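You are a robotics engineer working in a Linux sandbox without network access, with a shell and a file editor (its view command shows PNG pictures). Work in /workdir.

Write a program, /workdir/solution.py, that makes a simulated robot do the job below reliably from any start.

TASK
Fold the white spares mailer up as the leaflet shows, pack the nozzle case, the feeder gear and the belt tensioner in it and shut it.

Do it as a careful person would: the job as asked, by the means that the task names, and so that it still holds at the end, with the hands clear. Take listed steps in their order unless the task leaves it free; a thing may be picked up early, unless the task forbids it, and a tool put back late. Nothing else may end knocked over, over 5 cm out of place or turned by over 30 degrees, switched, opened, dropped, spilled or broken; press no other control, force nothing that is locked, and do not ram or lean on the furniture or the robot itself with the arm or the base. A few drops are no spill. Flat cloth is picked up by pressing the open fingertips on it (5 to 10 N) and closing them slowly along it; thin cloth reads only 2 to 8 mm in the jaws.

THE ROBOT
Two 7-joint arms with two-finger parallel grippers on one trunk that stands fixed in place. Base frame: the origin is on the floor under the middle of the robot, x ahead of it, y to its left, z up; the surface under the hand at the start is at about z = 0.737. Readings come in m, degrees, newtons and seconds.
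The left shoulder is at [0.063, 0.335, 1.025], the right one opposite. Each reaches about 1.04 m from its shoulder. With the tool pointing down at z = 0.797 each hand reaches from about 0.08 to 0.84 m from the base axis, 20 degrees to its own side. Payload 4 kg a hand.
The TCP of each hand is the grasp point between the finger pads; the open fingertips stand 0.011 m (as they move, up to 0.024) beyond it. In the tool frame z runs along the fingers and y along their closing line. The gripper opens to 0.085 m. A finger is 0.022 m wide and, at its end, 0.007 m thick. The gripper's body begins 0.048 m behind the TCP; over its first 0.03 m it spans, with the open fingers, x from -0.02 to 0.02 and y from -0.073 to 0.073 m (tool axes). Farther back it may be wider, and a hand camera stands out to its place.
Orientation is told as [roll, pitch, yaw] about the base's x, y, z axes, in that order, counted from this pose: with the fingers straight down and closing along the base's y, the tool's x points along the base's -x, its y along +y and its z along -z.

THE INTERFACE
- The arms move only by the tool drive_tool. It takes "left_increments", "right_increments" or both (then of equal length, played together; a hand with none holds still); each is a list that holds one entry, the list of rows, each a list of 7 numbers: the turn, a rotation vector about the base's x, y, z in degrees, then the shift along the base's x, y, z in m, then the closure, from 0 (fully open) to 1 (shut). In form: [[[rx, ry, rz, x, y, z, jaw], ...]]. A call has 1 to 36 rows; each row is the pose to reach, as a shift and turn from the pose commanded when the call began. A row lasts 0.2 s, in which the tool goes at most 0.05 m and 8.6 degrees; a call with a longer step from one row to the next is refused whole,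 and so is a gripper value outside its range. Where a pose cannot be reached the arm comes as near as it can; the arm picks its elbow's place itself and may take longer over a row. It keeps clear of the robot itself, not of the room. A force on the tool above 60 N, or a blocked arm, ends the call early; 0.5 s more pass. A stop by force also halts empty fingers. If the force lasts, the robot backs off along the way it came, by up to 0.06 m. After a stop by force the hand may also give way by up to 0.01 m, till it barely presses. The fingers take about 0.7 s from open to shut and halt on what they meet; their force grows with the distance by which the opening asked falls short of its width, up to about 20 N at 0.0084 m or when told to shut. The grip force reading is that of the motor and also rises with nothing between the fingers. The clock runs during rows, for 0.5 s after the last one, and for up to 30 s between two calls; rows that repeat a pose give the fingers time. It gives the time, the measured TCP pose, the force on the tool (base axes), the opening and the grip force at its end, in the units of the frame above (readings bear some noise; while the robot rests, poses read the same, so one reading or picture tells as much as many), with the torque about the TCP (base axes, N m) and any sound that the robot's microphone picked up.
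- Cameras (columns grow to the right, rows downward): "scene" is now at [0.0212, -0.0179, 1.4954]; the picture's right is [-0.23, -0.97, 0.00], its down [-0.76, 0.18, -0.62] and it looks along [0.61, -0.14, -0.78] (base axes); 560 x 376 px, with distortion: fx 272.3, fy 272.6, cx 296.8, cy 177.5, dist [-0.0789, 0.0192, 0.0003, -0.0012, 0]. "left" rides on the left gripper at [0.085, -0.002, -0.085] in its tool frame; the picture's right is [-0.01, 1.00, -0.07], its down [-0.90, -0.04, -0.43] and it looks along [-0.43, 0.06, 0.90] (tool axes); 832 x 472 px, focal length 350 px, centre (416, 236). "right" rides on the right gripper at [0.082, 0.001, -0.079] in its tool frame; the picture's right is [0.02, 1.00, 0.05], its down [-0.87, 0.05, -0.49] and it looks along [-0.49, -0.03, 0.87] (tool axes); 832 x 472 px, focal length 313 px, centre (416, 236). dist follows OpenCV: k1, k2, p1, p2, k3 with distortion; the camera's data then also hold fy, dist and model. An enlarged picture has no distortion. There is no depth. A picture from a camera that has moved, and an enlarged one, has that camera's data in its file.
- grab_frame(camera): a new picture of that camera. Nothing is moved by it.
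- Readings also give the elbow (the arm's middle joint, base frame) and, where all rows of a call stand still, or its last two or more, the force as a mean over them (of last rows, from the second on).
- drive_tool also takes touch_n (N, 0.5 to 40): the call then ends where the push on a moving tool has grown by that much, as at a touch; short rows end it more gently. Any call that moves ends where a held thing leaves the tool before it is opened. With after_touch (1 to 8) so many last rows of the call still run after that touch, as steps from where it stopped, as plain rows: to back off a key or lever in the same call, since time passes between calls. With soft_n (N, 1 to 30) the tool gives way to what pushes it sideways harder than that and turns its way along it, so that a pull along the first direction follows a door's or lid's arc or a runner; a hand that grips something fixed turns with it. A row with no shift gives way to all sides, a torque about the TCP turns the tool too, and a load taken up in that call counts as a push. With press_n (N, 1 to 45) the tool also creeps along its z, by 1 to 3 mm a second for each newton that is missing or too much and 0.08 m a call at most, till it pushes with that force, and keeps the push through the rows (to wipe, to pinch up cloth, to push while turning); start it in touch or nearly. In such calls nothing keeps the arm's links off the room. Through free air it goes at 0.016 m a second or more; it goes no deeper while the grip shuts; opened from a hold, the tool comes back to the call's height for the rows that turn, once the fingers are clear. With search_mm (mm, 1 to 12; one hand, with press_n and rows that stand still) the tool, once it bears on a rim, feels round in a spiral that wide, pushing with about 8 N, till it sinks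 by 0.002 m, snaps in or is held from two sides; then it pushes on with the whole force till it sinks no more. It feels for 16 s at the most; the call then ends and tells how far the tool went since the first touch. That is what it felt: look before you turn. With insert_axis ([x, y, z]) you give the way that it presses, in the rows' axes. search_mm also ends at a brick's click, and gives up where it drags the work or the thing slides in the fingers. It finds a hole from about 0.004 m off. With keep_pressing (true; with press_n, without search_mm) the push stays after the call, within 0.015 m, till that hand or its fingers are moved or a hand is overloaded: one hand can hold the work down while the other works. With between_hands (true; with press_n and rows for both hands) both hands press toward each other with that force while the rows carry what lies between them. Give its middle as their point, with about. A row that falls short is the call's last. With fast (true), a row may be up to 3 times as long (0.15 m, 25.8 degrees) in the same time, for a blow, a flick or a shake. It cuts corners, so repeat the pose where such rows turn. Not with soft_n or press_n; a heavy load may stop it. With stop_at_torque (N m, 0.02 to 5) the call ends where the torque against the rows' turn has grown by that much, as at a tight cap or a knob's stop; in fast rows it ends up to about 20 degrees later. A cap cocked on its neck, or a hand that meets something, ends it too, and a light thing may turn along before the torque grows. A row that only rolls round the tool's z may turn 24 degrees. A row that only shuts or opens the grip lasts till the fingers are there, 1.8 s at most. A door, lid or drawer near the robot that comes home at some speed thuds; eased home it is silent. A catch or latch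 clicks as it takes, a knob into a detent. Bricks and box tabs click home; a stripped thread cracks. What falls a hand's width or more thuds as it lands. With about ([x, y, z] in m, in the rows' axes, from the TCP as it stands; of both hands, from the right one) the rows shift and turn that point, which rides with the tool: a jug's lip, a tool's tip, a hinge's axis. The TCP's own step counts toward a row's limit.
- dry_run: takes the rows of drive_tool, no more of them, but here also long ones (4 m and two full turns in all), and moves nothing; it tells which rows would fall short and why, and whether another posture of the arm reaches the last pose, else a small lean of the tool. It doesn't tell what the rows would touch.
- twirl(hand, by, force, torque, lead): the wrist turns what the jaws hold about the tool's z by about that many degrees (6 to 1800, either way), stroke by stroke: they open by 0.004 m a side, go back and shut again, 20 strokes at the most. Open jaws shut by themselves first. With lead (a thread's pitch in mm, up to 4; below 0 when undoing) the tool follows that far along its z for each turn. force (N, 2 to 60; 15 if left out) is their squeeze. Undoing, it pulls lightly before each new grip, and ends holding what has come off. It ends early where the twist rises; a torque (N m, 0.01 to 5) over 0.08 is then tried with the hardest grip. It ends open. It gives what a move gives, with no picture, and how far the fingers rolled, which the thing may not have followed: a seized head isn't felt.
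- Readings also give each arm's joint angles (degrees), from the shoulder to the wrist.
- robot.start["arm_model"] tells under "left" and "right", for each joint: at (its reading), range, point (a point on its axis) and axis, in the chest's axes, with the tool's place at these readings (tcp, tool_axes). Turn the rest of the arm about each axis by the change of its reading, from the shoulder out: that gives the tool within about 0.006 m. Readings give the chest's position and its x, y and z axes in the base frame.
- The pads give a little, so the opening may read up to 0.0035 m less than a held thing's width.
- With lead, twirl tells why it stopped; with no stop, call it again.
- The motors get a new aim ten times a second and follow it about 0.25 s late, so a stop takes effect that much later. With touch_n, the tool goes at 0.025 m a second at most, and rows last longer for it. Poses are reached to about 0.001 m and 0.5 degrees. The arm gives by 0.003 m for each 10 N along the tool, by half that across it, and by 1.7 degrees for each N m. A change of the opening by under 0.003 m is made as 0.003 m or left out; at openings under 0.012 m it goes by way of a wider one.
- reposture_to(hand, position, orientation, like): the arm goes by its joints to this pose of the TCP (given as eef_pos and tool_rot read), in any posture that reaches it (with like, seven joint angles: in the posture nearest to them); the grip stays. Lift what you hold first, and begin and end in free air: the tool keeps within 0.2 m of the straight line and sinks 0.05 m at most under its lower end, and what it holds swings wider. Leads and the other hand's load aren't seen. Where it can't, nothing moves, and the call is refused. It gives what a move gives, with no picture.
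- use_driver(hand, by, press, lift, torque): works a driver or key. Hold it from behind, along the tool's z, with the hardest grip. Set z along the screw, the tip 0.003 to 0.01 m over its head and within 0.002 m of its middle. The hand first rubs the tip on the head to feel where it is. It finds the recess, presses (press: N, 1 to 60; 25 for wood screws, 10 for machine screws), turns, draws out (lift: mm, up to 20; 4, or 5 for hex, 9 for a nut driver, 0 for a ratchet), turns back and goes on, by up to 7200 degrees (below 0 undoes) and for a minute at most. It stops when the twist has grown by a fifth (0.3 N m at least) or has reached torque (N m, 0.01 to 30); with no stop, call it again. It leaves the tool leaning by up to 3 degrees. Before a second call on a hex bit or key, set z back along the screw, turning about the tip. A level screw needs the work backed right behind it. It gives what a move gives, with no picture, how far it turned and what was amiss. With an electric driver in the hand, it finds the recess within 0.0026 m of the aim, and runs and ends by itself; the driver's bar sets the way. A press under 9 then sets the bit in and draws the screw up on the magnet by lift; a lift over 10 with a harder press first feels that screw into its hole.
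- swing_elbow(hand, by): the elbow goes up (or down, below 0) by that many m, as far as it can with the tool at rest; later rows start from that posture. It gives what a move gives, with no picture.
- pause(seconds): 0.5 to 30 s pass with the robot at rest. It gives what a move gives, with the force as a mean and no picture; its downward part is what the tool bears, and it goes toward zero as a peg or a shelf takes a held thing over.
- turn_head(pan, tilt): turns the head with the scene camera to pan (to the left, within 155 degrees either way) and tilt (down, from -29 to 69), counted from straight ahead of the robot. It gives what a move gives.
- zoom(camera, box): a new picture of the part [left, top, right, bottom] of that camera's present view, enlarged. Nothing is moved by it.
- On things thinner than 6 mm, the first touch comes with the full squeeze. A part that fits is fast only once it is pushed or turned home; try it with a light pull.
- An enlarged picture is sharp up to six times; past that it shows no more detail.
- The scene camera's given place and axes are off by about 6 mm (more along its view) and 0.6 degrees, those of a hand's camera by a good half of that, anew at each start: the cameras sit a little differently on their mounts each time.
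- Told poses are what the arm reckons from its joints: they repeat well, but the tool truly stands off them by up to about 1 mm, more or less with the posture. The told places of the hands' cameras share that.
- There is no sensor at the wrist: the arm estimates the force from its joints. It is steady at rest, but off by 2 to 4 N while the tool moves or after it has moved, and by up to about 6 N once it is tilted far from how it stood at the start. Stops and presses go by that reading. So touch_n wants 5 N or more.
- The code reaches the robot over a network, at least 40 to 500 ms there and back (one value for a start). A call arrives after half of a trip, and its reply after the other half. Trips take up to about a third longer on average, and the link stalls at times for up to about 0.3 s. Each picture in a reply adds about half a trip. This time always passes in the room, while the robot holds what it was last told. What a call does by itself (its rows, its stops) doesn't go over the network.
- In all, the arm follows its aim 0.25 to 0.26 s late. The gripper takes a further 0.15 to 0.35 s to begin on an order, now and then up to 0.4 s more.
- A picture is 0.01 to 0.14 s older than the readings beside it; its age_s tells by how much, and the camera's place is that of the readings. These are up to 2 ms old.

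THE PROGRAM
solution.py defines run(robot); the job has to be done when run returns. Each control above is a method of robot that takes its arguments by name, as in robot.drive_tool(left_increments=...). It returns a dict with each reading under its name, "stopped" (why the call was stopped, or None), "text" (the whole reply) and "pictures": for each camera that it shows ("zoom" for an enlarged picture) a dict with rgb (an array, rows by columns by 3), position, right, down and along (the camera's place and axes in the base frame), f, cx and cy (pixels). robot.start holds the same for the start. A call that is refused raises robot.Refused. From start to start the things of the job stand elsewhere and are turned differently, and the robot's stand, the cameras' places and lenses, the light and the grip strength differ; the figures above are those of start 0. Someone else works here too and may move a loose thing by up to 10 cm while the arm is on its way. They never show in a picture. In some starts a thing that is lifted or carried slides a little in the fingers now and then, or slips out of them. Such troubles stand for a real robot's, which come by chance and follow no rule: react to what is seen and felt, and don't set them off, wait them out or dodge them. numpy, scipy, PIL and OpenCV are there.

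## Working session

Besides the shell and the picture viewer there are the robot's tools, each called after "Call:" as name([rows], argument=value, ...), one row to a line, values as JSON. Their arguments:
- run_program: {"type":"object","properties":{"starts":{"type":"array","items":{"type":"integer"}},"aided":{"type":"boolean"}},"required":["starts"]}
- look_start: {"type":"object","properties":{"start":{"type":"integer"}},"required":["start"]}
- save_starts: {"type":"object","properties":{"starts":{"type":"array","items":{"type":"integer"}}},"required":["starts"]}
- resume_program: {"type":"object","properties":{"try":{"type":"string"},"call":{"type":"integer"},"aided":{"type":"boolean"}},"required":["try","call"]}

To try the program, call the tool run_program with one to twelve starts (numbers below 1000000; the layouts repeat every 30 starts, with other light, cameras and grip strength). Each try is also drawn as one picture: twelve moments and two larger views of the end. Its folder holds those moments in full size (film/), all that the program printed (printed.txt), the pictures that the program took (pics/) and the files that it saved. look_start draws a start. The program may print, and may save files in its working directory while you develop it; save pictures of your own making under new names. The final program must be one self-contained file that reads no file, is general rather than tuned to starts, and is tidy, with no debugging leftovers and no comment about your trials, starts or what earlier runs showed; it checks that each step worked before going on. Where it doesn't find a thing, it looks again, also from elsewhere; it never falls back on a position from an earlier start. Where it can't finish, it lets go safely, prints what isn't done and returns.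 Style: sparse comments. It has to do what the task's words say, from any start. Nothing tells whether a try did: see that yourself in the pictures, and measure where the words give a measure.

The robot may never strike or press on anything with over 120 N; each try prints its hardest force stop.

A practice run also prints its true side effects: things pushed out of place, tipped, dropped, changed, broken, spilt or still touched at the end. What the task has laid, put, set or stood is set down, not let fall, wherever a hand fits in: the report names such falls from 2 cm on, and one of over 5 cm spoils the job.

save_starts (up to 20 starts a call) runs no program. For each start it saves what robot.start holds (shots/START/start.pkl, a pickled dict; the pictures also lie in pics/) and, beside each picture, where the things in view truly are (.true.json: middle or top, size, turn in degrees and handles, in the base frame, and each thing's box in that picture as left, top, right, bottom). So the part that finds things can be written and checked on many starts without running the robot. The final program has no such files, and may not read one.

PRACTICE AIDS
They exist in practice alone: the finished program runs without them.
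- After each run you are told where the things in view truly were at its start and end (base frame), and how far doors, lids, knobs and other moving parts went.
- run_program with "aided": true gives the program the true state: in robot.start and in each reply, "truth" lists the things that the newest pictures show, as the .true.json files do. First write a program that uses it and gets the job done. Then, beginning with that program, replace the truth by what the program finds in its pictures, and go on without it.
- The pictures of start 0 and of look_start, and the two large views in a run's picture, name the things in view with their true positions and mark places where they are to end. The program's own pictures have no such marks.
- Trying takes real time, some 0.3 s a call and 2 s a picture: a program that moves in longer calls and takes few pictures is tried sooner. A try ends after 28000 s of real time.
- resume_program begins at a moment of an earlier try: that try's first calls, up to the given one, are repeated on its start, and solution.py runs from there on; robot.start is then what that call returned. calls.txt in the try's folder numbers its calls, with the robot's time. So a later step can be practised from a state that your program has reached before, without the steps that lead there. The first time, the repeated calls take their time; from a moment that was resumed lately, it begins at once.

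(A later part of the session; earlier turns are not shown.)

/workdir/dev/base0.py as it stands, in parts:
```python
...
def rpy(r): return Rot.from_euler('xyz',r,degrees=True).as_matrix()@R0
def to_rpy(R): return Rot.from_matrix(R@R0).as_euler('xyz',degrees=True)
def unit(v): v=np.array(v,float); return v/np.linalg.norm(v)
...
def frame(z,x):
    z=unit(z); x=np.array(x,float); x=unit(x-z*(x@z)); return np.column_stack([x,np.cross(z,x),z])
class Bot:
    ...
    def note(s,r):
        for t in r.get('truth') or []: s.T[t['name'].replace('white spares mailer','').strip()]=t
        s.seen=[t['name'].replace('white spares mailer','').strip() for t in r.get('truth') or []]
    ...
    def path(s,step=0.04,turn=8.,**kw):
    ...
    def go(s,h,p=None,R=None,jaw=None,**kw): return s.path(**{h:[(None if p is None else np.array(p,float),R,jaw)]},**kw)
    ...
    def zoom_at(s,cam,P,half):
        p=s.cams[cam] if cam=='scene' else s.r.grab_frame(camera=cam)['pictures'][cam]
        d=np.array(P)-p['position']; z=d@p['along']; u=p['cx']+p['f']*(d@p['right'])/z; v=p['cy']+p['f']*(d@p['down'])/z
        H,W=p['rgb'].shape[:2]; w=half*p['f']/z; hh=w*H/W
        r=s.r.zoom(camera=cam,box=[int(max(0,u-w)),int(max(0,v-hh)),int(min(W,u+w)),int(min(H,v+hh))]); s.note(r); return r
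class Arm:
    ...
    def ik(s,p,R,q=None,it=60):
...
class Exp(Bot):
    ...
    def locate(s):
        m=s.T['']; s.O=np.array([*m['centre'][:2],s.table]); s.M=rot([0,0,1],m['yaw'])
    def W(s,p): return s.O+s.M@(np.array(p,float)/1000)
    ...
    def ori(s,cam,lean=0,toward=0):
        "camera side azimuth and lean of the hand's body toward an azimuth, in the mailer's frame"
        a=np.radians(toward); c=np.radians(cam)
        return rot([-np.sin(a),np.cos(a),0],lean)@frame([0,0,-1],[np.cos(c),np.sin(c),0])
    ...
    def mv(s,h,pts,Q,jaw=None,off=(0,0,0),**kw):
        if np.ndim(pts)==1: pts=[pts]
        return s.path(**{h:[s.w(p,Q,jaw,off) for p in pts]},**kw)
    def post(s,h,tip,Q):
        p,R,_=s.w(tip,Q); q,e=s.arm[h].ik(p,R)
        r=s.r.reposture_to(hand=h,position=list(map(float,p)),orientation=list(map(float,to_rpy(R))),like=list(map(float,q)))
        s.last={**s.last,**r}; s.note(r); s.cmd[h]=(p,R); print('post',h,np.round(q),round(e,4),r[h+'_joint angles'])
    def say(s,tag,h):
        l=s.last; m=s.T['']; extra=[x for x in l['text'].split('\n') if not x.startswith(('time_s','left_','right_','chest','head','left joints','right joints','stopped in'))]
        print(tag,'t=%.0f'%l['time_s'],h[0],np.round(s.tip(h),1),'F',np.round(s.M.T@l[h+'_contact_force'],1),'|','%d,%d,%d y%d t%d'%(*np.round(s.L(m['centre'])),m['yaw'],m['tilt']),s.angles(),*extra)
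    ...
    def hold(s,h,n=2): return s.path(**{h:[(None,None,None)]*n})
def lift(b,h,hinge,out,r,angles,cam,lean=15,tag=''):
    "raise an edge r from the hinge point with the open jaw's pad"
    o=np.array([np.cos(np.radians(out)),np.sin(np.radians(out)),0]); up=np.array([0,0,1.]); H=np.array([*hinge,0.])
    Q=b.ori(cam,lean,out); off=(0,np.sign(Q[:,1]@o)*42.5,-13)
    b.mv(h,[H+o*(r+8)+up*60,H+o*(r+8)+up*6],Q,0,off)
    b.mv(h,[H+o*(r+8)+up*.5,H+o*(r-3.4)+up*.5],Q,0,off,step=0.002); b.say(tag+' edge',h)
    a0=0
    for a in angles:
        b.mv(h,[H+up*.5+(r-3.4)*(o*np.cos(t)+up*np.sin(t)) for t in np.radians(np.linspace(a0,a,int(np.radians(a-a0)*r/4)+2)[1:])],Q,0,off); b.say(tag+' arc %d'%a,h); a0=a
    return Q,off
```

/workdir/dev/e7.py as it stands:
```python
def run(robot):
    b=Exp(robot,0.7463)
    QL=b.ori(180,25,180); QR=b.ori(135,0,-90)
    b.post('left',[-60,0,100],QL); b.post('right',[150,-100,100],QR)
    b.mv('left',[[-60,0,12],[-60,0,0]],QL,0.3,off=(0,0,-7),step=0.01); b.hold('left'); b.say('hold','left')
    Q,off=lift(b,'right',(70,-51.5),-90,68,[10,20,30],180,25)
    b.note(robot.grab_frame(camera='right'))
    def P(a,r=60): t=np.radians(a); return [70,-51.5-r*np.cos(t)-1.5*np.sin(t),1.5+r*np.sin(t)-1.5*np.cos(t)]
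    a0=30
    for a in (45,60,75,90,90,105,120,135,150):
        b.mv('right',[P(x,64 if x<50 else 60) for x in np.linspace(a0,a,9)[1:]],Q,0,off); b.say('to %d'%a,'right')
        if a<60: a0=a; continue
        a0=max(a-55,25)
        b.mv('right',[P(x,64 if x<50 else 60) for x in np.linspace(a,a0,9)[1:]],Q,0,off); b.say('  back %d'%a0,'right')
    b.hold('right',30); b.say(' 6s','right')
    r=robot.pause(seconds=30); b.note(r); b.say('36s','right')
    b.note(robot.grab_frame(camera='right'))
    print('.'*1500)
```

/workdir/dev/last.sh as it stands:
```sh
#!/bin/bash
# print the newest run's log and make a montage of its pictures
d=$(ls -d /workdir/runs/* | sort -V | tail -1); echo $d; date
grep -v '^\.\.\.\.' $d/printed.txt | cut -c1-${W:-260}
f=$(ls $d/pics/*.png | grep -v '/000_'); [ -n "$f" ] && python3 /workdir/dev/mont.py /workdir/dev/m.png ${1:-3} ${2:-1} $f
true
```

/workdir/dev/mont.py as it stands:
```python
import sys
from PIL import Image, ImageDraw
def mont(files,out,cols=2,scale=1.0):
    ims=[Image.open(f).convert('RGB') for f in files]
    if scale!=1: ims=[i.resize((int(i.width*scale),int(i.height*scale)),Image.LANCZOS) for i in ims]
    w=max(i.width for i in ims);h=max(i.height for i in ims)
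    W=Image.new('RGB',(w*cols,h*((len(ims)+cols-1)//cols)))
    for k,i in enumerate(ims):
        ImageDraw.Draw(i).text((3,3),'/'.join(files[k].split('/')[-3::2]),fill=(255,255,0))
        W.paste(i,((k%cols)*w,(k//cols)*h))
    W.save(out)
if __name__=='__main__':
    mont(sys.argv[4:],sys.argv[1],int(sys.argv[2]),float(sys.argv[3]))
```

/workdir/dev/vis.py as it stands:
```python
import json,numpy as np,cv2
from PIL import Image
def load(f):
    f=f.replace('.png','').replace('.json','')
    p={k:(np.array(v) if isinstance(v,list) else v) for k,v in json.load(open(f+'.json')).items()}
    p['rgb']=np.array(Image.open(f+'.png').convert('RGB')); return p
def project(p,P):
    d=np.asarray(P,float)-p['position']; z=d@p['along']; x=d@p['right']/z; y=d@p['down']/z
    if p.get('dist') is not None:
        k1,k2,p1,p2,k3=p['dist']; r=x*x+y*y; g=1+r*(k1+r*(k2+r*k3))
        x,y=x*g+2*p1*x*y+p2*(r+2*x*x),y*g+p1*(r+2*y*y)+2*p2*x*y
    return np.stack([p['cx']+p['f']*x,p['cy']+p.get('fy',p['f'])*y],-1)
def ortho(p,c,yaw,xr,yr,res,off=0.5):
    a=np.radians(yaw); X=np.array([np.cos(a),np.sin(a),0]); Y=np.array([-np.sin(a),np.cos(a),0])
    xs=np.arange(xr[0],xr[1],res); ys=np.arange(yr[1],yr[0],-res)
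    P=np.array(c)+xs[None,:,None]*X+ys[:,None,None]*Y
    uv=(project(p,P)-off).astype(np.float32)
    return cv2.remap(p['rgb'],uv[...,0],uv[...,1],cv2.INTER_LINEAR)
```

```bash
cd /workdir && python3 - <<'E'
s=open('dev/base0.py').read()
s=s.replace("lean=15,tag=''):","lean=15,tag='',over=3.4):").replace("r-3.4","r-over")
open('dev/base0.py','w').write(s)
s=open('dev/e7.py').read()
s=s.replace("[-60,0,0]],QL","[-60,0,-5]],QL").replace("    Q,off=lift(b,'right',(70,-51.5),-90,68,[10,20,30],180,25)\n","""    for over in (4,5,6,7,9):
        b.locate(); Q,off=lift(b,'right',(70,-51.5),-90,68,[3,10,20,30],180,15,str(over),over)
        if b.T['front wall']['now']>20: break
    else: print('.'*3000); return
""").replace("1500","3000")
open('dev/e7.py','w').write(s)
E
cat dev/base0.py dev/e7.py > solution.py
```

```text
(no output)
```

Call:
run_program(starts=[25], aided=true)

```text
start 25: the program ran to its end; ended at 80 s after 34 calls; force stops 0; side effects: spares is still touched; picture: runs/011_start25/film.png
truly, at the start (base frame, m): white spares mailer middle [0.526, 0.091, 0.748], turned -91.0 degrees; nozzle case middle [0.496, -0.236, 0.755], turned 129.0 degrees; white spares mailer inside top [0.53, 0.091, 0.749], turned -91.0 degrees; feeder gear middle [0.718, -0.269, 0.754], turned 144.0 degrees; belt tensioner middle [0.628, 0.45, 0.755], turned 125.0 degrees; white spares mailer right inner wall middle [0.522, -0.112, 0.748], turned to -0.0 degrees (shut 90.0, open 0.0); white spares mailer right wall top middle [0.522, -0.075, 0.748], turned to -0.0 degrees (shut 90.0, open 0.0); white spares mailer left wall top middle [0.53, 0.257, 0.748], turned to -0.0 degrees (shut 90.0, open 0.0); white spares mailer left outer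 wall middle [0.529, 0.219, 0.748], turned to -0.0 degrees (shut 90.0, open 0.0); white spares mailer left inner wall middle [0.53, 0.294, 0.748], turned to -0.0 degrees (shut 90.0, open 0.0); white spares mailer right outer wall middle [0.523, -0.037, 0.748], turned to -0.0 degrees (shut 90.0, open 0.0); white spares mailer left front ear middle [0.444, 0.205, 0.748], turned to -0.0 degrees (shut 90.0, open 0.0); white spares mailer left back ear middle [0.613, 0.202, 0.748], turned to 0.0 degrees (shut 90.0, open 0.0); white spares mailer right front ear middle [0.439, -0.02, 0.748], turned to -0.0 degrees (shut 90.0, open 0.0); white spares mailer right back ear middle [0.608, -0.024, 0.748], turned to 0.0 degrees (shut 90.0, open 0.0); white spares mailer front wall middle [0.44, 0.093, 0.748], turned to -0.0 degrees (shut 90.0, open 0.0)
truly, at the end (base frame, m): white spares mailer middle [0.537, 0.092, 0.748], turned -86.0 degrees; nozzle case middle [0.496, -0.236, 0.755], turned 129.0 degrees; white spares mailer inside top [0.541, 0.093, 0.749], turned -86.0 degrees; feeder gear middle [0.718, -0.269, 0.754], turned 144.0 degrees; belt tensioner middle [0.628, 0.45, 0.755], turned 125.0 degrees; white spares mailer left outer wall middle [0.529, 0.22, 0.748], turned to 0.0 degrees (shut 90.0, open 0.0); white spares mailer right front ear middle [0.46, -0.025, 0.748], turned to 0.0 degrees (shut 90.0, open 0.0); white spares mailer front wall middle [0.451, 0.087, 0.748], turned to 0.0 degrees (shut 90.0, open 0.0); white spares mailer left front ear middle [0.446, 0.199, 0.748], turned to 0.0 degrees (shut 90.0, open 0.0); white spares mailer left back ear middle [0.614, 0.21, 0.748], turned to 0.0 degrees (shut 90.0, open 0.0); white spares mailer left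 wall top middle [0.527, 0.258, 0.748], turned to -0.0 degrees (shut 90.0, open 0.0); white spares mailer right outer wall middle [0.545, -0.036, 0.748], turned to 0.0 degrees (shut 90.0, open 0.0); white spares mailer back wall middle [0.623, 0.098, 0.748], turned to 0.0 degrees (shut 90.0, open 0.0); white spares mailer right wall top middle [0.547, -0.073, 0.748], turned to 0.0 degrees (shut 90.0, open 0.0); white spares mailer left inner wall middle [0.524, 0.295, 0.748], turned to -0.0 degrees (shut 90.0, open 0.0); white spares mailer right inner wall middle [0.55, -0.11, 0.748], turned to -0.0 degrees (shut 90.0, open 0.0)
truly, parts that move: white spares mailer right inner wall turns from 90 (shut) to 0 (open) degrees: -0 at the start, -0 to -0 on the way, -0 at the end; white spares mailer right wall top turns from 90 (shut) to 0 (open) degrees: -0 at the start, -0 to -0 on the way, 0 at the end; white spares mailer left wall top turns from 90 (shut) to 0 (open) degrees: -0 at the start, -0 to -0 on the way, -0 at the end; white spares mailer left outer wall turns from 90 (shut) to 0 (open) degrees: -0 at the start, -0 to -0 on the way, 0 at the end; white spares mailer left inner wall turns from 90 (shut) to 0 (open) degrees: -0 at the start, -0 to -0 on the way, -0 at the end; white spares mailer right outer wall turns from 90 (shut) to 0 (open) degrees: -0 at the start, -0 to -0 on the way, 0 at the end; white spares mailer left front ear turns from 90 (shut) to 0 (open) degrees: -0 at the start, -0 to -0 on the way, 0 at the end; white spares mailer left back ear turns from 90 (shut) to 0 (open) degrees: 0 at the start, 0 to 0 on the way, 0 at the end
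................................................................................................................................................................................................................................................................................................................................................................................................................................................................................................................................................................................................................................................................................................................................................................................................................................................................................................................................................................................................................................................................................................................................................................................................................................................................................................................................................................................................................................................................................................................................................................................................................................................................................................................................................................................................................................................................................................................................................................................................................................................................................................................................................................................................................................................................................................................................................................................................................................................................................................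...................................................................................................
```

```bash
cd /workdir && dev/last.sh 2 0.8
```

```text
/workdir/runs/011_start25
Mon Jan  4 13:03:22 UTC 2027
post left [  1.  36.  -5.  98. -30.  48. -73.] 0.0 [1.4, 35.7, -4.7, 98.4, -30.4, 48.1, -73.1]
post right [ 36.  31.  -1. 100.   0.  49.   7.] 0.0 [36.6, 31.0, -0.3, 99.7, 0.5, 49.3, 6.7]
hold t=25 l [-57.4   1.2   1.1] F [-3.2 -3.4 24.3] | 0,0,2 y-91 t0 
4 edge t=31 r [ 69.9 -74.6  -1. ] F [ 0.6 -4.4  0. ] | 0,1,2 y-91 t0 
4 arc 3 t=32 r [ 70.2 -74.1   1.2] F [ 0.1 -3.4 -1.7] | 0,1,2 y-91 t0 fw=2
4 arc 10 t=33 r [ 70.4 -70.7  10. ] F [-0.3  1.1 -0.6] | 0,1,2 y-91 t0 
4 arc 20 t=35 r [ 69.7 -67.4  20.9] F [ 0.5 -0.5 -0.8] | 0,1,2 y-91 t0 
4 arc 30 t=37 r [ 70.4 -62.6  31.3] F [ 1.6 -0.8 -0.6] | 0,1,2 y-91 t0 
5 edge t=41 r [ 70.6 -73.8  -1.5] F [ 1.8 -5.6 -0.2] | 0,1,2 y-90 t0 
5 arc 3 t=42 r [ 70.7 -73.    0.8] F [ 1.3 -4.  -1.7] | 0,1,2 y-90 t0 fw=2
5 arc 10 t=44 r [ 71.  -71.7   8. ] F [ 2.8 -4.2 -2.3] | 0,2,2 y-90 t0 fw=8
5 arc 20 t=46 r [ 69.7 -66.3  20.6] F [ 2.6  0.8 -0.8] | 0,2,2 y-90 t0 
5 arc 30 t=47 r [ 70.2 -61.7  30.7] F [0.6 1.1 0.1] | 0,2,2 y-90 t0 
6 edge t=52 r [ 70.7 -73.   -2. ] F [ 1.9 -5.2  0.9] | 0,1,2 y-89 t0 
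6 arc 3 t=53 r [ 70.7 -72.7   0.8] F [ 1.9 -4.8 -1.2] | 0,2,2 y-89 t0 fw=2
6 arc 10 t=55 r [ 70.6 -71.8   7.3] F [ 1.3 -4.5 -3.6] | 0,2,2 y-89 t0 fw=8
6 arc 20 t=56 r [ 70.4 -65.   20. ] F [-0.1  0.4 -0.5] | 0,2,2 y-89 t0 
6 arc 30 t=58 r [ 69.8 -61.   30.2] F [ 0.4  1.  -1.6] | 0,2,2 y-89 t0 
7 edge t=63 r [ 70.8 -72.3  -1.2] F [ 1.9 -6.2  1.1] | 0,2,2 y-88 t0 
7 arc 3 t=64 r [ 70.8 -72.    0.6] F [ 1.4 -4.9 -1.2] | 0,2,2 y-88 t0 fw=1
7 arc 10 t=66 r [ 71.1 -70.8   7. ] F [ 0.5 -4.8 -2.3] | 0,2,2 y-88 t0 fw=6
7 arc 20 t=67 r [ 69.6 -64.5  20. ] F [ 0.6  0.6 -0.9] | 0,2,2 y-88 t0 
7 arc 30 t=69 r [ 69.7 -60.2  29.5] F [-0.4  2.3 -1.4] | 0,2,2 y-88 t0 
9 edge t=74 r [ 70.7 -71.3  -1.6] F [ 3.5 -7.7  1.3] | -1,3,2 y-87 t0 
9 arc 3 t=75 r [ 71.  -70.6  -0.2] F [ 3.5 -6.9 -1.3] | -1,3,2 y-87 t0 fw=1
9 arc 10 t=77 r [ 71.4 -68.9   7.6] F [ 1.5 -5.9 -2.6] | -1,4,2 y-87 t0 fw=7
9 arc 20 t=78 r [ 70.2 -62.4  19.2] F [ 0.5  0.5 -0.8] | -1,4,2 y-86 t0 
9 arc 30 t=80 r [ 69.6 -58.7  28.5] F [ 0.1  1.9 -1.4] | -1,4,2 y-86 t0 
```

```bash
cd /workdir
cat > dev/e8.py <<'E'
def run(robot):
    b=Exp(robot,0.7463)
    QL=b.ori(180,25,180); QR=b.ori(135,0,-90)
    b.post('left',[-60,0,100],QL); b.post('right',[150,-100,100],QR)
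    b.mv('left',[[-60,0,12],[-60,0,-5]],QL,0.3,off=(0,0,-7),step=0.01); b.hold('left'); b.say('hold','left')
    Q=b.ori(180,45,-90); off=(0,0,0)
    b.mv('right',[[70,-150,30],[70,-140,-25],[70,-115,-25]],Q,1.)
    b.note(robot.grab_frame(camera='right'))
    def P(a,r=58): t=np.radians(a); return [70,-51.5-r*np.cos(t)-6*np.sin(t),1.5+r*np.sin(t)-6*np.cos(t)]
    a0=0
    for a in (10,20,30,45,60,75,90,90,105,120,135,150):
        b.mv('right',[P(x) for x in np.linspace(a0,a,9)[1:]]+[P(a)]*3,Q); b.say('to %d'%a,'right')
        a0=max(a-60,-5)
        b.mv('right',[P(x) for x in np.linspace(a,a0,9)[1:]]+[P(a0)]*3,Q); b.say('  back %d'%a0,'right')
    b.hold('right',30); b.say(' 6s','right')
    r=robot.pause(seconds=30); b.note(r); b.say('36s','right')
    b.note(robot.grab_frame(camera='right'))
    print('.'*3000)
E
cat dev/base0.py dev/e8.py > solution.py
```

```text
(no output)
```

Call:
run_program(starts=[25], aided=true)

```text
start 25: the program ran to its end; ended at 146 s after 33 calls; force stops 0; side effects: spares is still touched; picture: runs/012_start25/film.png
truly, at the start (base frame, m): white spares mailer middle [0.526, 0.091, 0.748], turned -91.0 degrees; nozzle case middle [0.496, -0.236, 0.755], turned 129.0 degrees; white spares mailer inside top [0.53, 0.091, 0.749], turned -91.0 degrees; feeder gear middle [0.718, -0.269, 0.754], turned 144.0 degrees; belt tensioner middle [0.628, 0.45, 0.755], turned 125.0 degrees; white spares mailer right inner wall middle [0.522, -0.112, 0.748], turned to -0.0 degrees (shut 90.0, open 0.0); white spares mailer right wall top middle [0.522, -0.075, 0.748], turned to -0.0 degrees (shut 90.0, open 0.0); white spares mailer left wall top middle [0.53, 0.257, 0.748], turned to -0.0 degrees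 (shut 90.0, open 0.0); white spares mailer left outer wall middle [0.529, 0.219, 0.748], turned to -0.0 degrees (shut 90.0, open 0.0); white spares mailer left inner wall middle [0.53, 0.294, 0.748], turned to -0.0 degrees (shut 90.0, open 0.0); white spares mailer right outer wall middle [0.523, -0.037, 0.748], turned to -0.0 degrees (shut 90.0, open 0.0); white spares mailer left front ear middle [0.444, 0.205, 0.748], turned to -0.0 degrees (shut 90.0, open 0.0); white spares mailer left back ear middle [0.613, 0.202, 0.748], turned to 0.0 degrees (shut 90.0, open 0.0); white spares mailer right front ear middle [0.439, -0.02, 0.748], turned to -0.0 degrees (shut 90.0, open 0.0); white spares mailer right back ear middle [0.608, -0.024, 0.748], turned to 0.0 degrees (shut 90.0, open 0.0); white spares mailer front wall middle [0.44, 0.093, 0.748], turned to -0.0 degrees (shut 90.0, open 0.0)
truly, at the end (base frame, m): white spares mailer middle [0.543, 0.096, 0.748], turned -82.0 degrees; nozzle case middle [0.496, -0.236, 0.755], turned 129.0 degrees; white spares mailer inside top [0.547, 0.097, 0.749], turned -82.0 degrees; feeder gear middle [0.718, -0.269, 0.754], turned 144.0 degrees; belt tensioner middle [0.628, 0.45, 0.755], turned 125.0 degrees; white spares mailer left outer wall middle [0.526, 0.223, 0.748], turned to 0.0 degrees (shut 90.0, open 0.0); white spares mailer right front ear middle [0.482, -0.025, 0.77], turned to -0.0 degrees (shut 90.0, open 0.0); white spares mailer front wall middle [0.467, 0.086, 0.771], turned to 42.3 degrees (shut 90.0, open 0.0); white spares mailer left front ear middle [0.452, 0.198, 0.77], turned to -1.3 degrees (shut 90.0, open 0.0); white spares mailer left back ear middle [0.612, 0.219, 0.748], turned to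 0.0 degrees (shut 90.0, open 0.0); white spares mailer left wall top middle [0.521, 0.261, 0.748], turned to -0.0 degrees (shut 90.0, open 0.0); white spares mailer back wall middle [0.628, 0.108, 0.748], turned to 0.0 degrees (shut 90.0, open 0.0); white spares mailer left inner wall middle [0.516, 0.297, 0.748], turned to -0.0 degrees (shut 90.0, open 0.0); white spares mailer right outer wall middle [0.56, -0.031, 0.748], turned to -0.0 degrees (shut 90.0, open 0.0); white spares mailer right wall top middle [0.564, -0.068, 0.748], turned to -0.0 degrees (shut 90.0, open 0.0); white spares mailer left lid wing middle [0.697, 0.225, 0.748], turned to 0.0 degrees (shut 90.0, open 0.0)
truly, parts that move: white spares mailer right inner wall turns from 90 (shut) to 0 (open) degrees: -0 at the start, -0 to -0 on the way, -0 at the end; white spares mailer right wall top turns from 90 (shut) to 0 (open) degrees: -0 at the start, -0 to -0 on the way, -0 at the end; white spares mailer left wall top turns from 90 (shut) to 0 (open) degrees: -0 at the start, -0 to -0 on the way, -0 at the end; white spares mailer left outer wall turns from 90 (shut) to 0 (open) degrees: -0 at the start, -0 to -0 on the way, 0 at the end; white spares mailer left inner wall turns from 90 (shut) to 0 (open) degrees: -0 at the start, -0 to -0 on the way, -0 at the end; white spares mailer right outer wall turns from 90 (shut) to 0 (open) degrees: -0 at the start, -0 to 0.1 on the way, -0 at the end; white spares mailer left front ear turns from 90 (shut) to 0 (open) degrees: -0 at the start, -1.3 to -0 on the way, -1.3 at the end; white spares mailer left back ear turns from 90 (shut) to 0 (open) degrees: 0 at the start, 0 to 0 on the way, 0 at the end
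................................................................................................................................................................................................................................................................................................................................................................................................................................................................................................................................................................................................................................................................................................................................................................................................................................................................................................................................................................................................................................................................................................................................................................................................................................................................................................................................................................................................................................................................................................................................................................................................................................................................................................................................................................................................................................................................................................................................................................................................................................................................................................................................................................................................................................................................................................................................................................................................................................................................................................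...................................................................................................
```

```bash
cd /workdir && dev/last.sh 2 0.8
```

```text
/workdir/runs/012_start25
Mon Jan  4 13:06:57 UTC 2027
post left [  1.  36.  -5.  98. -30.  48. -73.] 0.0 [1.4, 35.7, -4.7, 98.4, -30.4, 48.1, -73.1]
post right [ 36.  31.  -1. 100.   0.  49.   7.] 0.0 [36.6, 31.0, -0.3, 99.7, 0.5, 49.3, 6.7]
hold t=25 l [-56.9   0.8   1.4] F [-1.4 -3.3 25.4] | 0,0,2 y-91 t0 
to 10 t=33 r [  70.2 -109.6    5.5] F [ 2.3 -0.9 -3.4] | 0,1,2 y-91 t0 fw=24
  back -5 t=36 r [  69.8 -109.7   -9.4] F [ 0.  -2.5 -1. ] | 0,1,2 y-91 t0 fw=14
to 20 t=40 r [  70.3 -108.4   15.1] F [ 0.7 -2.3 -5.5] | 0,1,2 y-91 t0 fw=31
  back -5 t=43 r [  69.9 -109.1   -9.7] F [ 0.3 -1.1 -1.3] | 0,1,2 y-91 t0 fw=15
to 30 t=46 r [  70.2 -105.1   24.9] F [ 0.9 -0.5 -4.7] | 0,1,2 y-91 t0 fw=39
  back -5 t=49 r [  70.4 -109.5   -9.2] F [-0.6  0.2  0.3] | 0,1,2 y-91 t0 fw=17
to 45 t=52 r [ 70.  -97.9  38.4] F [-0.3 -1.9 -1.6] | 0,1,2 y-91 t0 fw=50
  back -5 t=56 r [  70.4 -109.3   -9.5] F [ 0.7  0.5 -0.2] | 0,1,2 y-91 t0 fw=23
to 60 t=59 r [ 70.3 -86.3  48.9] F [ 1.7 -1.1 -4.1] | 0,1,2 y-91 t0 fw=62
  back 0 t=62 r [  70.2 -109.6   -4.4] F [ 1.2  0.4 -2.3] | 0,1,2 y-91 t0 fw=30
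to 75 t=65 r [ 70.2 -72.8  57. ] F [ 0.6 -2.2 -2.3] | 0,1,2 y-91 t0 fw=73
  back 15 t=68 r [  71.5 -112.5   12.5] F [ 4.8 -8.   3.7] | -1,5,2 y-89 t0 fw=17
to 90 t=72 r [ 70.2 -58.9  59.5] F [ 1.4 -5.3 -1.6] | -2,8,2 y-88 t0 fw=77 lfe=-1
  back 30 t=75 r [  70.5 -104.9   25.6] F [ 1.5 -0.8 -0.1] | -2,8,2 y-88 t0 fw=40 lfe=-1
to 90 t=78 r [ 69.7 -59.1  59.6] F [-0.1 -4.3 -2.9] | -2,9,2 y-87 t0 fw=76 lfe=-1
  back 30 t=81 r [  70.6 -105.2   25.2] F [ 1.5  0.9 -0.8] | -2,9,2 y-87 t0 fw=41 lfe=-1
to 105 t=85 r [ 71.2 -44.7  59. ] F [ 2.1 -5.  -2. ] | -5,16,2 y-82 t0 fw=77 lfe=-1
  back 45 t=88 r [ 70.1 -96.5  38.8] F [ 0.4  0.7 -0.9] | -5,17,2 y-82 t0 fw=42 lfe=-1
to 120 t=91 r [ 70.5 -28.5  55.2] F [ 0.2  0.7 -1.5] | -5,17,2 y-82 t0 fw=42 lfe=-1
  back 60 t=94 r [ 70.1 -86.1  49.5] F [-0.3 -0.3 -0.8] | -5,17,2 y-82 t0 fw=42 lfe=-1
to 135 t=98 r [ 70.8 -15.5  46.9] F [ 1.  -0.8 -2. ] | -5,17,2 y-82 t0 fw=42 lfe=-1
  back 75 t=101 r [ 70.2 -72.3  56.3] F [ 1.8 -0.4 -0.7] | -5,17,2 y-82 t0 fw=42 lfe=-1
to 150 t=104 r [70.6 -4.7 36. ] F [ 1.2 -1.1 -0.3] | -5,17,2 y-82 t0 fw=42 lfe=-1
  back 90 t=107 r [ 70.1 -57.9  59.7] F [-0.   0.1 -2.2] | -5,17,2 y-82 t0 fw=42 lfe=-1
 6s t=114 r [ 70.2 -57.9  59.7] F [-0.   0.1 -2.1] | -5,17,2 y-82 t0 fw=42 lfe=-1
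36s t=114 r [ 70.2 -57.9  59.7] F [-0.   0.1 -2.1] | -5,17,2 y-82 t0 fw=42 lfe=-1
```

```bash
cd /workdir && cat > dev/e9.py <<'E'
def run(robot):
    b=Exp(robot,0.7463)
    QL=b.ori(90,20,120); QR=b.ori(135,0,-90)
    b.post('right',[150,-100,200],QR)
    b.cams=robot.grab_frame(camera='scene')['pictures']
    c=b.cams['scene']['position']; P=np.array([0.42,-0.05,1.05]); v=unit(c-P)
    z=unit(np.cross(v,np.cross([0.5,1,0],v)))
    for x,jaws in ((v,(0,0.5,1)),(np.cross(z,v),(1,))):
        R=frame(z,x); q,e=b.arm['right'].ik(P,R); print(q,e)
        b.last={**b.last,**robot.reposture_to(hand='right',position=list(P),orientation=list(to_rpy(R)),like=list(q))}; b.cmd['right']=(P,R)
        for j in jaws:
            b.go('right',jaw=j); b.hold('right',3); b.zoom_at('scene',P-0.09*z,0.17); print('POSE',b.last['right_eef_pos'],b.last['right_tool_rot'],b.last['right_width'])
    b.post('right',[150,-100,100],QR);b.post('left',[-20,45,100],QL); 
    b.mv('left',[[-20,50,12],[-20,50,-5]],QL,0.,off=(0,0,-13),step=0.01); b.hold('left'); b.say('hold','left')
    Q=b.ori(180,30,-90)
    b.mv('right',[[50,-150,30],[50,-140,-25],[50,-120,-25]],Q,1.)
    b.note(robot.grab_frame(camera='right'))
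    def P(a,r=50): t=np.radians(a); return [50,-51.5-r*np.cos(t)-6*np.sin(t),1.5+r*np.sin(t)-6*np.cos(t)]
    b.mv('right',[[50,-118,5],P(30)],Q,step=0.005)
    a0=30
    for a in (90,105,120,135,150,160,170,178):
        b.mv('right',[P(x) for x in np.linspace(a0,a,12)[1:]]+[P(a)]*3,Q); b.say('to %d'%a,'right')
        a0=max(a-90,20)
        b.mv('right',[P(x) for x in np.linspace(a,a0,12)[1:]]+[P(a0)]*3,Q); b.say('  back %d'%a0,'right')
    b.hold('right',30); b.say(' 6s','right')
    r=robot.pause(seconds=30); b.note(r); b.say('36s','right')
    print('.'*2000)
E
cat dev/base0.py dev/e9.py > solution.py
```

```text
(no output)
```

Call:
run_program(starts=[25], aided=true)

```text
start 25: the program crashed; ended at 9 s after 3 calls; force stops 0; side effects: none; picture: runs/013_start25/film.png
truly, at the start (base frame, m): white spares mailer middle [0.526, 0.091, 0.748], turned -91.0 degrees; nozzle case middle [0.496, -0.236, 0.755], turned 129.0 degrees; white spares mailer inside top [0.53, 0.091, 0.749], turned -91.0 degrees; feeder gear middle [0.718, -0.269, 0.754], turned 144.0 degrees; belt tensioner middle [0.628, 0.45, 0.755], turned 125.0 degrees; white spares mailer right inner wall middle [0.522, -0.112, 0.748], turned to -0.0 degrees (shut 90.0, open 0.0); white spares mailer right wall top middle [0.522, -0.075, 0.748], turned to -0.0 degrees (shut 90.0, open 0.0); white spares mailer left wall top middle [0.53, 0.257, 0.748], turned to -0.0 degrees (shut 90.0, open 0.0); white spares mailer left outer wall middle [0.529, 0.219, 0.748], turned to -0.0 degrees (shut 90.0, open 0.0); white spares mailer left inner wall middle [0.53, 0.294, 0.748], turned to -0.0 degrees (shut 90.0, open 0.0); white spares mailer right outer wall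 middle [0.523, -0.037, 0.748], turned to -0.0 degrees (shut 90.0, open 0.0); white spares mailer left front ear middle [0.444, 0.205, 0.748], turned to -0.0 degrees (shut 90.0, open 0.0); white spares mailer left back ear middle [0.613, 0.202, 0.748], turned to 0.0 degrees (shut 90.0, open 0.0); white spares mailer right front ear middle [0.439, -0.02, 0.748], turned to -0.0 degrees (shut 90.0, open 0.0); white spares mailer right back ear middle [0.608, -0.024, 0.748], turned to 0.0 degrees (shut 90.0, open 0.0); white spares mailer front wall middle [0.44, 0.093, 0.748], turned to -0.0 degrees (shut 90.0, open 0.0)
truly, at the end (base frame, m): white spares mailer middle [0.526, 0.091, 0.748], turned -91.0 degrees; nozzle case middle [0.496, -0.236, 0.755], turned 129.0 degrees; white spares mailer inside top [0.53, 0.091, 0.749], turned -91.0 degrees; feeder gear middle [0.718, -0.269, 0.754], turned 144.0 degrees; belt tensioner middle [0.628, 0.45, 0.755], turned 125.0 degrees; white spares mailer right front ear middle [0.439, -0.02, 0.748], turned to -0.0 degrees (shut 90.0, open 0.0); white spares mailer right wall top middle [0.522, -0.075, 0.748], turned to -0.0 degrees (shut 90.0, open 0.0); white spares mailer right outer wall middle [0.523, -0.037, 0.748], turned to -0.0 degrees (shut 90.0, open 0.0); white spares mailer right inner wall middle [0.522, -0.112, 0.748], turned to -0.0 degrees (shut 90.0, open 0.0); white spares mailer front wall middle [0.44, 0.093, 0.748], turned to -0.0 degrees (shut 90.0, open 0.0); white spares mailer left wall top middle [0.53, 0.257, 0.748], turned to -0.0 degrees (shut 90.0, open 0.0); white spares mailer left outer wall middle [0.529, 0.219, 0.748], turned to -0.0 degrees (shut 90.0, open 0.0); white spares mailer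 left inner wall middle [0.53, 0.294, 0.748], turned to -0.0 degrees (shut 90.0, open 0.0); white spares mailer right back ear middle [0.608, -0.024, 0.748], turned to 0.0 degrees (shut 90.0, open 0.0); white spares mailer left front ear middle [0.444, 0.205, 0.748], turned to -0.0 degrees (shut 90.0, open 0.0); white spares mailer left back ear middle [0.613, 0.202, 0.748], turned to 0.0 degrees (shut 90.0, open 0.0)
truly, parts that move: white spares mailer right inner wall turns from 90 (shut) to 0 (open) degrees: -0 at the start, -0 to -0 on the way, -0 at the end; white spares mailer right wall top turns from 90 (shut) to 0 (open) degrees: -0 at the start, -0 to -0 on the way, -0 at the end; white spares mailer left wall top turns from 90 (shut) to 0 (open) degrees: -0 at the start, -0 to -0 on the way, -0 at the end; white spares mailer left outer wall turns from 90 (shut) to 0 (open) degrees: -0 at the start, -0 to -0 on the way, -0 at the end; white spares mailer left inner wall turns from 90 (shut) to 0 (open) degrees: -0 at the start, -0 to -0 on the way, -0 at the end; white spares mailer right outer wall turns from 90 (shut) to 0 (open) degrees: -0 at the start, -0 to -0 on the way, -0 at the end; white spares mailer left front ear turns from 90 (shut) to 0 (open) degrees: -0 at the start, -0 to -0 on the way, -0 at the end; white spares mailer left back ear turns from 90 (shut) to 0 (open) degrees: 0 at the start, 0 to 0 on the way, 0 at the end
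post right [36. 24. -0. 91.  0. 65.  7.] 0.0 [34.8, 23.8, -2.7, 90.8, 1.2, 65.6, 6.2]
[ -12.00973471   47.68048308  -12.89814224  141.04087261 -105.1329363    91.65994806 -127.16450027] 7.890221257886053e-16
Traceback (most recent call last):
  File "solution.py", line 141, in run
    b.last={**b.last,**robot.reposture_to(hand='right',position=list(P),orientation=list(to_rpy(R)),like=list(q))}; b.cmd['right']=(P,R)
                       ~~~~~~~~~~~~~~~~~~^^^^^^^^^^^^^^^^^^^^^^^^^^^^^^^^^^^^^^^^^^^^^^^^^^^^^^^^^^^^^^^^^^^^^^^^
Refused: it found no way there; nothing moved
```

```bash
cd /workdir && dev/last.sh 2 0.8
```

```text
/workdir/runs/013_start25
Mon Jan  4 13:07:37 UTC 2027
post right [36. 24. -0. 91.  0. 65.  7.] 0.0 [34.8, 23.8, -2.7, 90.8, 1.2, 65.6, 6.2]
[ -12.00973471   47.68048308  -12.89814224  141.04087261 -105.1329363    91.65994806 -127.16450027] 7.890221257886053e-16
Traceback (most recent call last):
  File "solution.py", line 141, in run
    b.last={**b.last,**robot.reposture_to(hand='right',position=list(P),orientation=list(to_rpy(R)),like=list(q))}; b.cmd['right']=(P,R)
                       ~~~~~~~~~~~~~~~~~~^^^^^^^^^^^^^^^^^^^^^^^^^^^^^^^^^^^^^^^^^^^^^^^^^^^^^^^^^^^^^^^^^^^^^^^^
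Refused: it found no way there; nothing moved
```

```bash
cd /workdir && python3 - <<'E'
s=open('dev/e9.py').read()
a=s.index("    b.post('right',[150,-100,200],QR)"); c=s.index("    b.post('right',[150,-100,100],QR)")
s=s[:a]+"""    b.post('right',[300,-50,130],b.ori(180)); b.post('left',[-20,-50,240],b.ori(180,60,180))
    for cam,jaws in ((180,(0,0.5,1)),(90,(1,))):
        b.mv('right',[300,-50,130],b.ori(cam))
        for j in jaws:
            b.go('right',jaw=j); b.hold('right',3); b.zoom_at('left',b.W([300,-50,230]),0.23); print('POSE',b.last['right_eef_pos'],b.last['right_tool_rot'],b.last['right_width'])
"""+s[c:]
open('dev/e9.py','w').write(s)
E
cat dev/base0.py dev/e9.py > solution.py
```

```text
(no output)
```

Call:
run_program(starts=[25], aided=true)

```text
start 25: the program ran to its end; ended at 157 s after 45 calls; force stops 0; side effects: spares back is still touched; picture: runs/014_start25/film.png
truly, at the start (base frame, m): white spares mailer middle [0.526, 0.091, 0.748], turned -91.0 degrees; nozzle case middle [0.496, -0.236, 0.755], turned 129.0 degrees; white spares mailer inside top [0.53, 0.091, 0.749], turned -91.0 degrees; feeder gear middle [0.718, -0.269, 0.754], turned 144.0 degrees; belt tensioner middle [0.628, 0.45, 0.755], turned 125.0 degrees; white spares mailer right inner wall middle [0.522, -0.112, 0.748], turned to -0.0 degrees (shut 90.0, open 0.0); white spares mailer right wall top middle [0.522, -0.075, 0.748], turned to -0.0 degrees (shut 90.0, open 0.0); white spares mailer left wall top middle [0.53, 0.257, 0.748], turned to -0.0 degrees (shut 90.0, open 0.0); white spares mailer left outer wall middle [0.529, 0.219, 0.748], turned to -0.0 degrees (shut 90.0, open 0.0); white spares mailer left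 inner wall middle [0.53, 0.294, 0.748], turned to -0.0 degrees (shut 90.0, open 0.0); white spares mailer right outer wall middle [0.523, -0.037, 0.748], turned to -0.0 degrees (shut 90.0, open 0.0); white spares mailer left front ear middle [0.444, 0.205, 0.748], turned to -0.0 degrees (shut 90.0, open 0.0); white spares mailer left back ear middle [0.613, 0.202, 0.748], turned to 0.0 degrees (shut 90.0, open 0.0); white spares mailer right front ear middle [0.439, -0.02, 0.748], turned to -0.0 degrees (shut 90.0, open 0.0); white spares mailer right back ear middle [0.608, -0.024, 0.748], turned to 0.0 degrees (shut 90.0, open 0.0); white spares mailer front wall middle [0.44, 0.093, 0.748], turned to -0.0 degrees (shut 90.0, open 0.0)
truly, at the end (base frame, m): white spares mailer middle [0.55, 0.067, 0.751], turned -78.0 degrees; nozzle case middle [0.496, -0.236, 0.755], turned 129.0 degrees; white spares mailer inside top [0.554, 0.068, 0.752], turned -78.0 degrees; feeder gear middle [0.718, -0.269, 0.754], turned 144.0 degrees; belt tensioner middle [0.628, 0.45, 0.755], turned 125.0 degrees; white spares mailer front wall middle [0.469, 0.05, 0.766], turned to 19.5 degrees (shut 90.0, open 0.0); white spares mailer back wall middle [0.635, 0.085, 0.748], turned to 3.0 degrees (shut 90.0, open 0.0); white spares mailer left back ear middle [0.61, 0.195, 0.748], turned to 0.3 degrees (shut 90.0, open 0.0); white spares mailer left outer wall middle [0.524, 0.192, 0.751], turned to 0.7 degrees (shut 90.0, open 0.0); white spares mailer right front ear middle [0.493, -0.06, 0.766], turned to -0.0 degrees (shut 90.0, open 0.0); white spares mailer left front ear middle [0.447, 0.16, 0.766], turned to -0.0 degrees (shut 90.0, open 0.0); white spares mailer lid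 middle [0.717, 0.102, 0.748], turned to 0.1 degrees (shut 90.0, open 0.0); white spares mailer left wall top middle [0.516, 0.229, 0.752], turned to -0.0 degrees (shut 90.0, open 0.0); white spares mailer left lid wing middle [0.694, 0.207, 0.748], turned to 0.1 degrees (shut 90.0, open 0.0); white spares mailer right back ear middle [0.656, -0.026, 0.748], turned to 0.0 degrees (shut 90.0, open 0.0); white spares mailer left inner wall middle [0.509, 0.265, 0.752], turned to -0.0 degrees (shut 90.0, open 0.0)
truly, parts that move: white spares mailer right inner wall turns from 90 (shut) to 0 (open) degrees: -0 at the start, -0 to -0 on the way, -0 at the end; white spares mailer right wall top turns from 90 (shut) to 0 (open) degrees: -0 at the start, -0 to -0 on the way, -0 at the end; white spares mailer left wall top turns from 90 (shut) to 0 (open) degrees: -0 at the start, -0 to -0 on the way, -0 at the end; white spares mailer left outer wall turns from 90 (shut) to 0 (open) degrees: -0 at the start, -0 to 3.2 on the way, 0.7 at the end; white spares mailer left inner wall turns from 90 (shut) to 0 (open) degrees: -0 at the start, -0 to -0 on the way, -0 at the end; white spares mailer right outer wall turns from 90 (shut) to 0 (open) degrees: -0 at the start, -0 to 0.8 on the way, 0.7 at the end; white spares mailer left front ear turns from 90 (shut) to 0 (open) degrees: -0 at the start, -0 to -0 on the way, -0 at the end; white spares mailer left back ear turns from 90 (shut) to 0 (open) degrees: 0 at the start, 0 to 0.3 on the way, 0.3 at the end
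 0.  0. -2.] | 23,25,6 y-78 t4 bw=4 fw=20 low=1 row=1
  back 80 t=111 r [ 50.  -66.4  49.6] F [ 0.1  0.1 -0.7] | 23,25,6 y-78 t4 bw=4 fw=20 low=1
to 178 t=115 r [49.9 -2.3  9.6] F [1.2 1.4 0.3] | 23,25,5 y-78 t3 bw=3 fw=20 low=1 row=1
  back 88 t=118 r [ 49.8 -59.   51.5] F [-0.1  0.3 -1.5] | 23,25,5 y-78 t3 bw=3 fw=20 low=1
 6s t=126 r [ 49.8 -59.1  51.5] F [-0.1  0.2 -1.4] | 24,25,5 y-78 t3 bw=3 fw=20 low=1
36s t=126 r [ 49.8 -59.1  51.5] F [-0.1  0.2 -1.4] | 24,24,5 y-78 t3 bw=3 fw=20 low=1
.............................................................................................................................................................................................................................................................................................................................................................................................................................................................................................................................................................................................................................................................................................................................................................................................................................................................................................................................................................................................................................................................................................................................................................................................................................................................................................................................................................................................................................................................................................................................................................................................................................................................................................................................................................................................................................................................................................................................................................................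...................................................................................................
```

```bash
cd /workdir && dev/last.sh 2 0.8
```

```text
/workdir/runs/014_start25
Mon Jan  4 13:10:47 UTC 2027
post right [ 14.  26.  -4. 103.   2.  52.  71.] 0.0 [13.0, 25.9, -4.6, 102.3, 2.5, 52.0, 70.5]
post left [-17.  32. -11. 107. -58.  70. -46.] 0.0 [-18.2, 31.9, -12.2, 106.6, -58.1, 69.8, -46.2]
POSE [0.4712, -0.2082, 0.9] [-0.1, 0.0, -90.8] 0.0851
POSE [0.4712, -0.2081, 0.9] [-0.1, 0.0, -90.8] 0.0424
POSE [0.4712, -0.2082, 0.9] [-0.1, 0.0, -90.8] 0.0
POSE [0.4708, -0.2078, 0.9004] [-0.2, 0.0, 178.9] 0.0
post right [ 36.  31.  -1. 100.   0.  49.   7.] 0.0 [36.7, 31.0, -0.3, 100.0, 0.6, 48.9, 6.7]
post left [ 13.  54.  -4.  57. -11.  83. -12.] 0.0 [12.7, 54.3, -5.6, 56.8, -9.5, 83.6, -13.2]
hold t=50 l [-22.3  47.5  -4.4] F [-7.2 -8.  21.7] | 2,2,2 y-91 t0 
to 90 t=61 r [ 50.8 -59.7  53.1] F [ 3.6 -5.6  0.5] | 19,23,15 y-82 t15 bw=14 fw=42 low=3 row=1
  back 20 t=65 r [  50.1 -100.4   12.8] F [ 0.3  0.9 -1.2] | 19,21,7 y-82 t5 bw=5 fw=19 low=1 row=1
to 105 t=69 r [ 49.  -46.3  51.8] F [ 0.9 -1.8 -0.4] | 22,28,18 y-79 t18 bw=18 fw=42 low=3 row=1
  back 20 t=73 r [  50.1 -100.4   13.2] F [ 0.9 -1.1 -0.4] | 23,25,6 y-79 t5 bw=5 fw=20 low=1
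to 120 t=76 r [ 50.1 -31.6  47.7] F [ 0.6  0.1 -0.7] | 23,25,6 y-79 t5 bw=5 fw=20 low=1 row=1
  back 30 t=80 r [ 50.3 -97.6  21.7] F [-0.3  1.4 -1.9] | 23,25,6 y-79 t4 bw=4 fw=20 low=1
to 135 t=84 r [ 50.2 -20.4  41.1] F [ 1.6  0.2 -1.3] | 23,25,6 y-78 t4 bw=4 fw=20 low=1 row=1
  back 45 t=88 r [ 49.8 -91.1  32.6] F [-0.   1.1 -0.9] | 23,25,6 y-78 t4 bw=4 fw=20 low=1
to 150 t=92 r [ 50.3 -11.5  32.2] F [ 0.3  1.4 -2.2] | 23,25,6 y-78 t4 bw=4 fw=20 low=1 row=1
  back 60 t=96 r [ 50.  -81.8  42.4] F [1.  0.7 0.3] | 23,25,6 y-78 t4 bw=4 fw=20 low=1
to 160 t=99 r [50.4 -6.8 23.7] F [ 1.4 -0.5  0.1] | 23,25,6 y-78 t4 bw=4 fw=20 low=1 row=1
  back 70 t=103 r [ 50.  -74.6  46.8] F [ 0.  -1.4  0.5] | 23,25,6 y-78 t4 bw=4 fw=20 low=1
to 170 t=107 r [49.8 -4.1 16.2] F [ 0.  0. -2.] | 23,25,6 y-78 t4 bw=4 fw=20 low=1 row=1
  back 80 t=111 r [ 50.  -66.4  49.6] F [ 0.1  0.1 -0.7] | 23,25,6 y-78 t4 bw=4 fw=20 low=1
to 178 t=115 r [49.9 -2.3  9.6] F [1.2 1.4 0.3] | 23,25,5 y-78 t3 bw=3 fw=20 low=1 row=1
  back 88 t=118 r [ 49.8 -59.   51.5] F [-0.1  0.3 -1.5] | 23,25,5 y-78 t3 bw=3 fw=20 low=1
 6s t=126 r [ 49.8 -59.1  51.5] F [-0.1  0.2 -1.4] | 24,25,5 y-78 t3 bw=3 fw=20 low=1
36s t=126 r [ 49.8 -59.1  51.5] F [-0.1  0.2 -1.4] | 24,24,5 y-78 t3 bw=3 fw=20 low=1
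```

```bash
cd /workdir && python3 - <<'E'
import sys,glob; sys.path.insert(0,'dev')
from vis import *
from base0 import rpy
poses=[eval('['+l[5:].replace('] [','],[').replace('] ','],')+']') for l in open('runs/014_start25/printed.txt') if l.startswith('POSE')]
out=[]
for k,(f,(p,r,w)) in enumerate(zip(sorted(glob.glob('runs/014_start25/pics/*zoom.png')),poses)):
    c=load(f); R=rpy(r); a=R[:,1] if k<3 else R[:,0]
    lo,hi=(-0.085,0.085) if k<3 else (-0.085,0.125)
    if k==1: continue
    us=np.arange(lo,hi,1/3000); zs=np.arange(-0.2,0.035,1/3000)
    n=(R[:,0]*0.011 if k<3 else 0)
    P=np.array(p)+n+us[None,:,None]*a+zs[:,None,None]*R[:,2]
    uv=(project(c,P)-.5).astype(np.float32); im=cv2.remap(c['rgb'],uv[...,0],uv[...,1],cv2.INTER_CUBIC)
    im=(255*(im/255.)**0.55).astype(np.uint8)
    for u in range(-80,121,20):
        x=int((u/1000-lo)*3000); cv2.line(im,(x,0),(x,999),(0,255,255),1); cv2.putText(im,str(u),(x+2,12),0,0.4,(255,255,0))
    for z in range(-200,40,20):
        y=int((z/1000+0.2)*3000); cv2.line(im,(0,y),(999,y),(0,255,255),1); cv2.putText(im,str(z),(0,y-2),0,0.4,(255,255,0))
    out.append(im)
Image.fromarray(np.hstack(out)).save('dev/m.png')
E
```

```text
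(no output)
```

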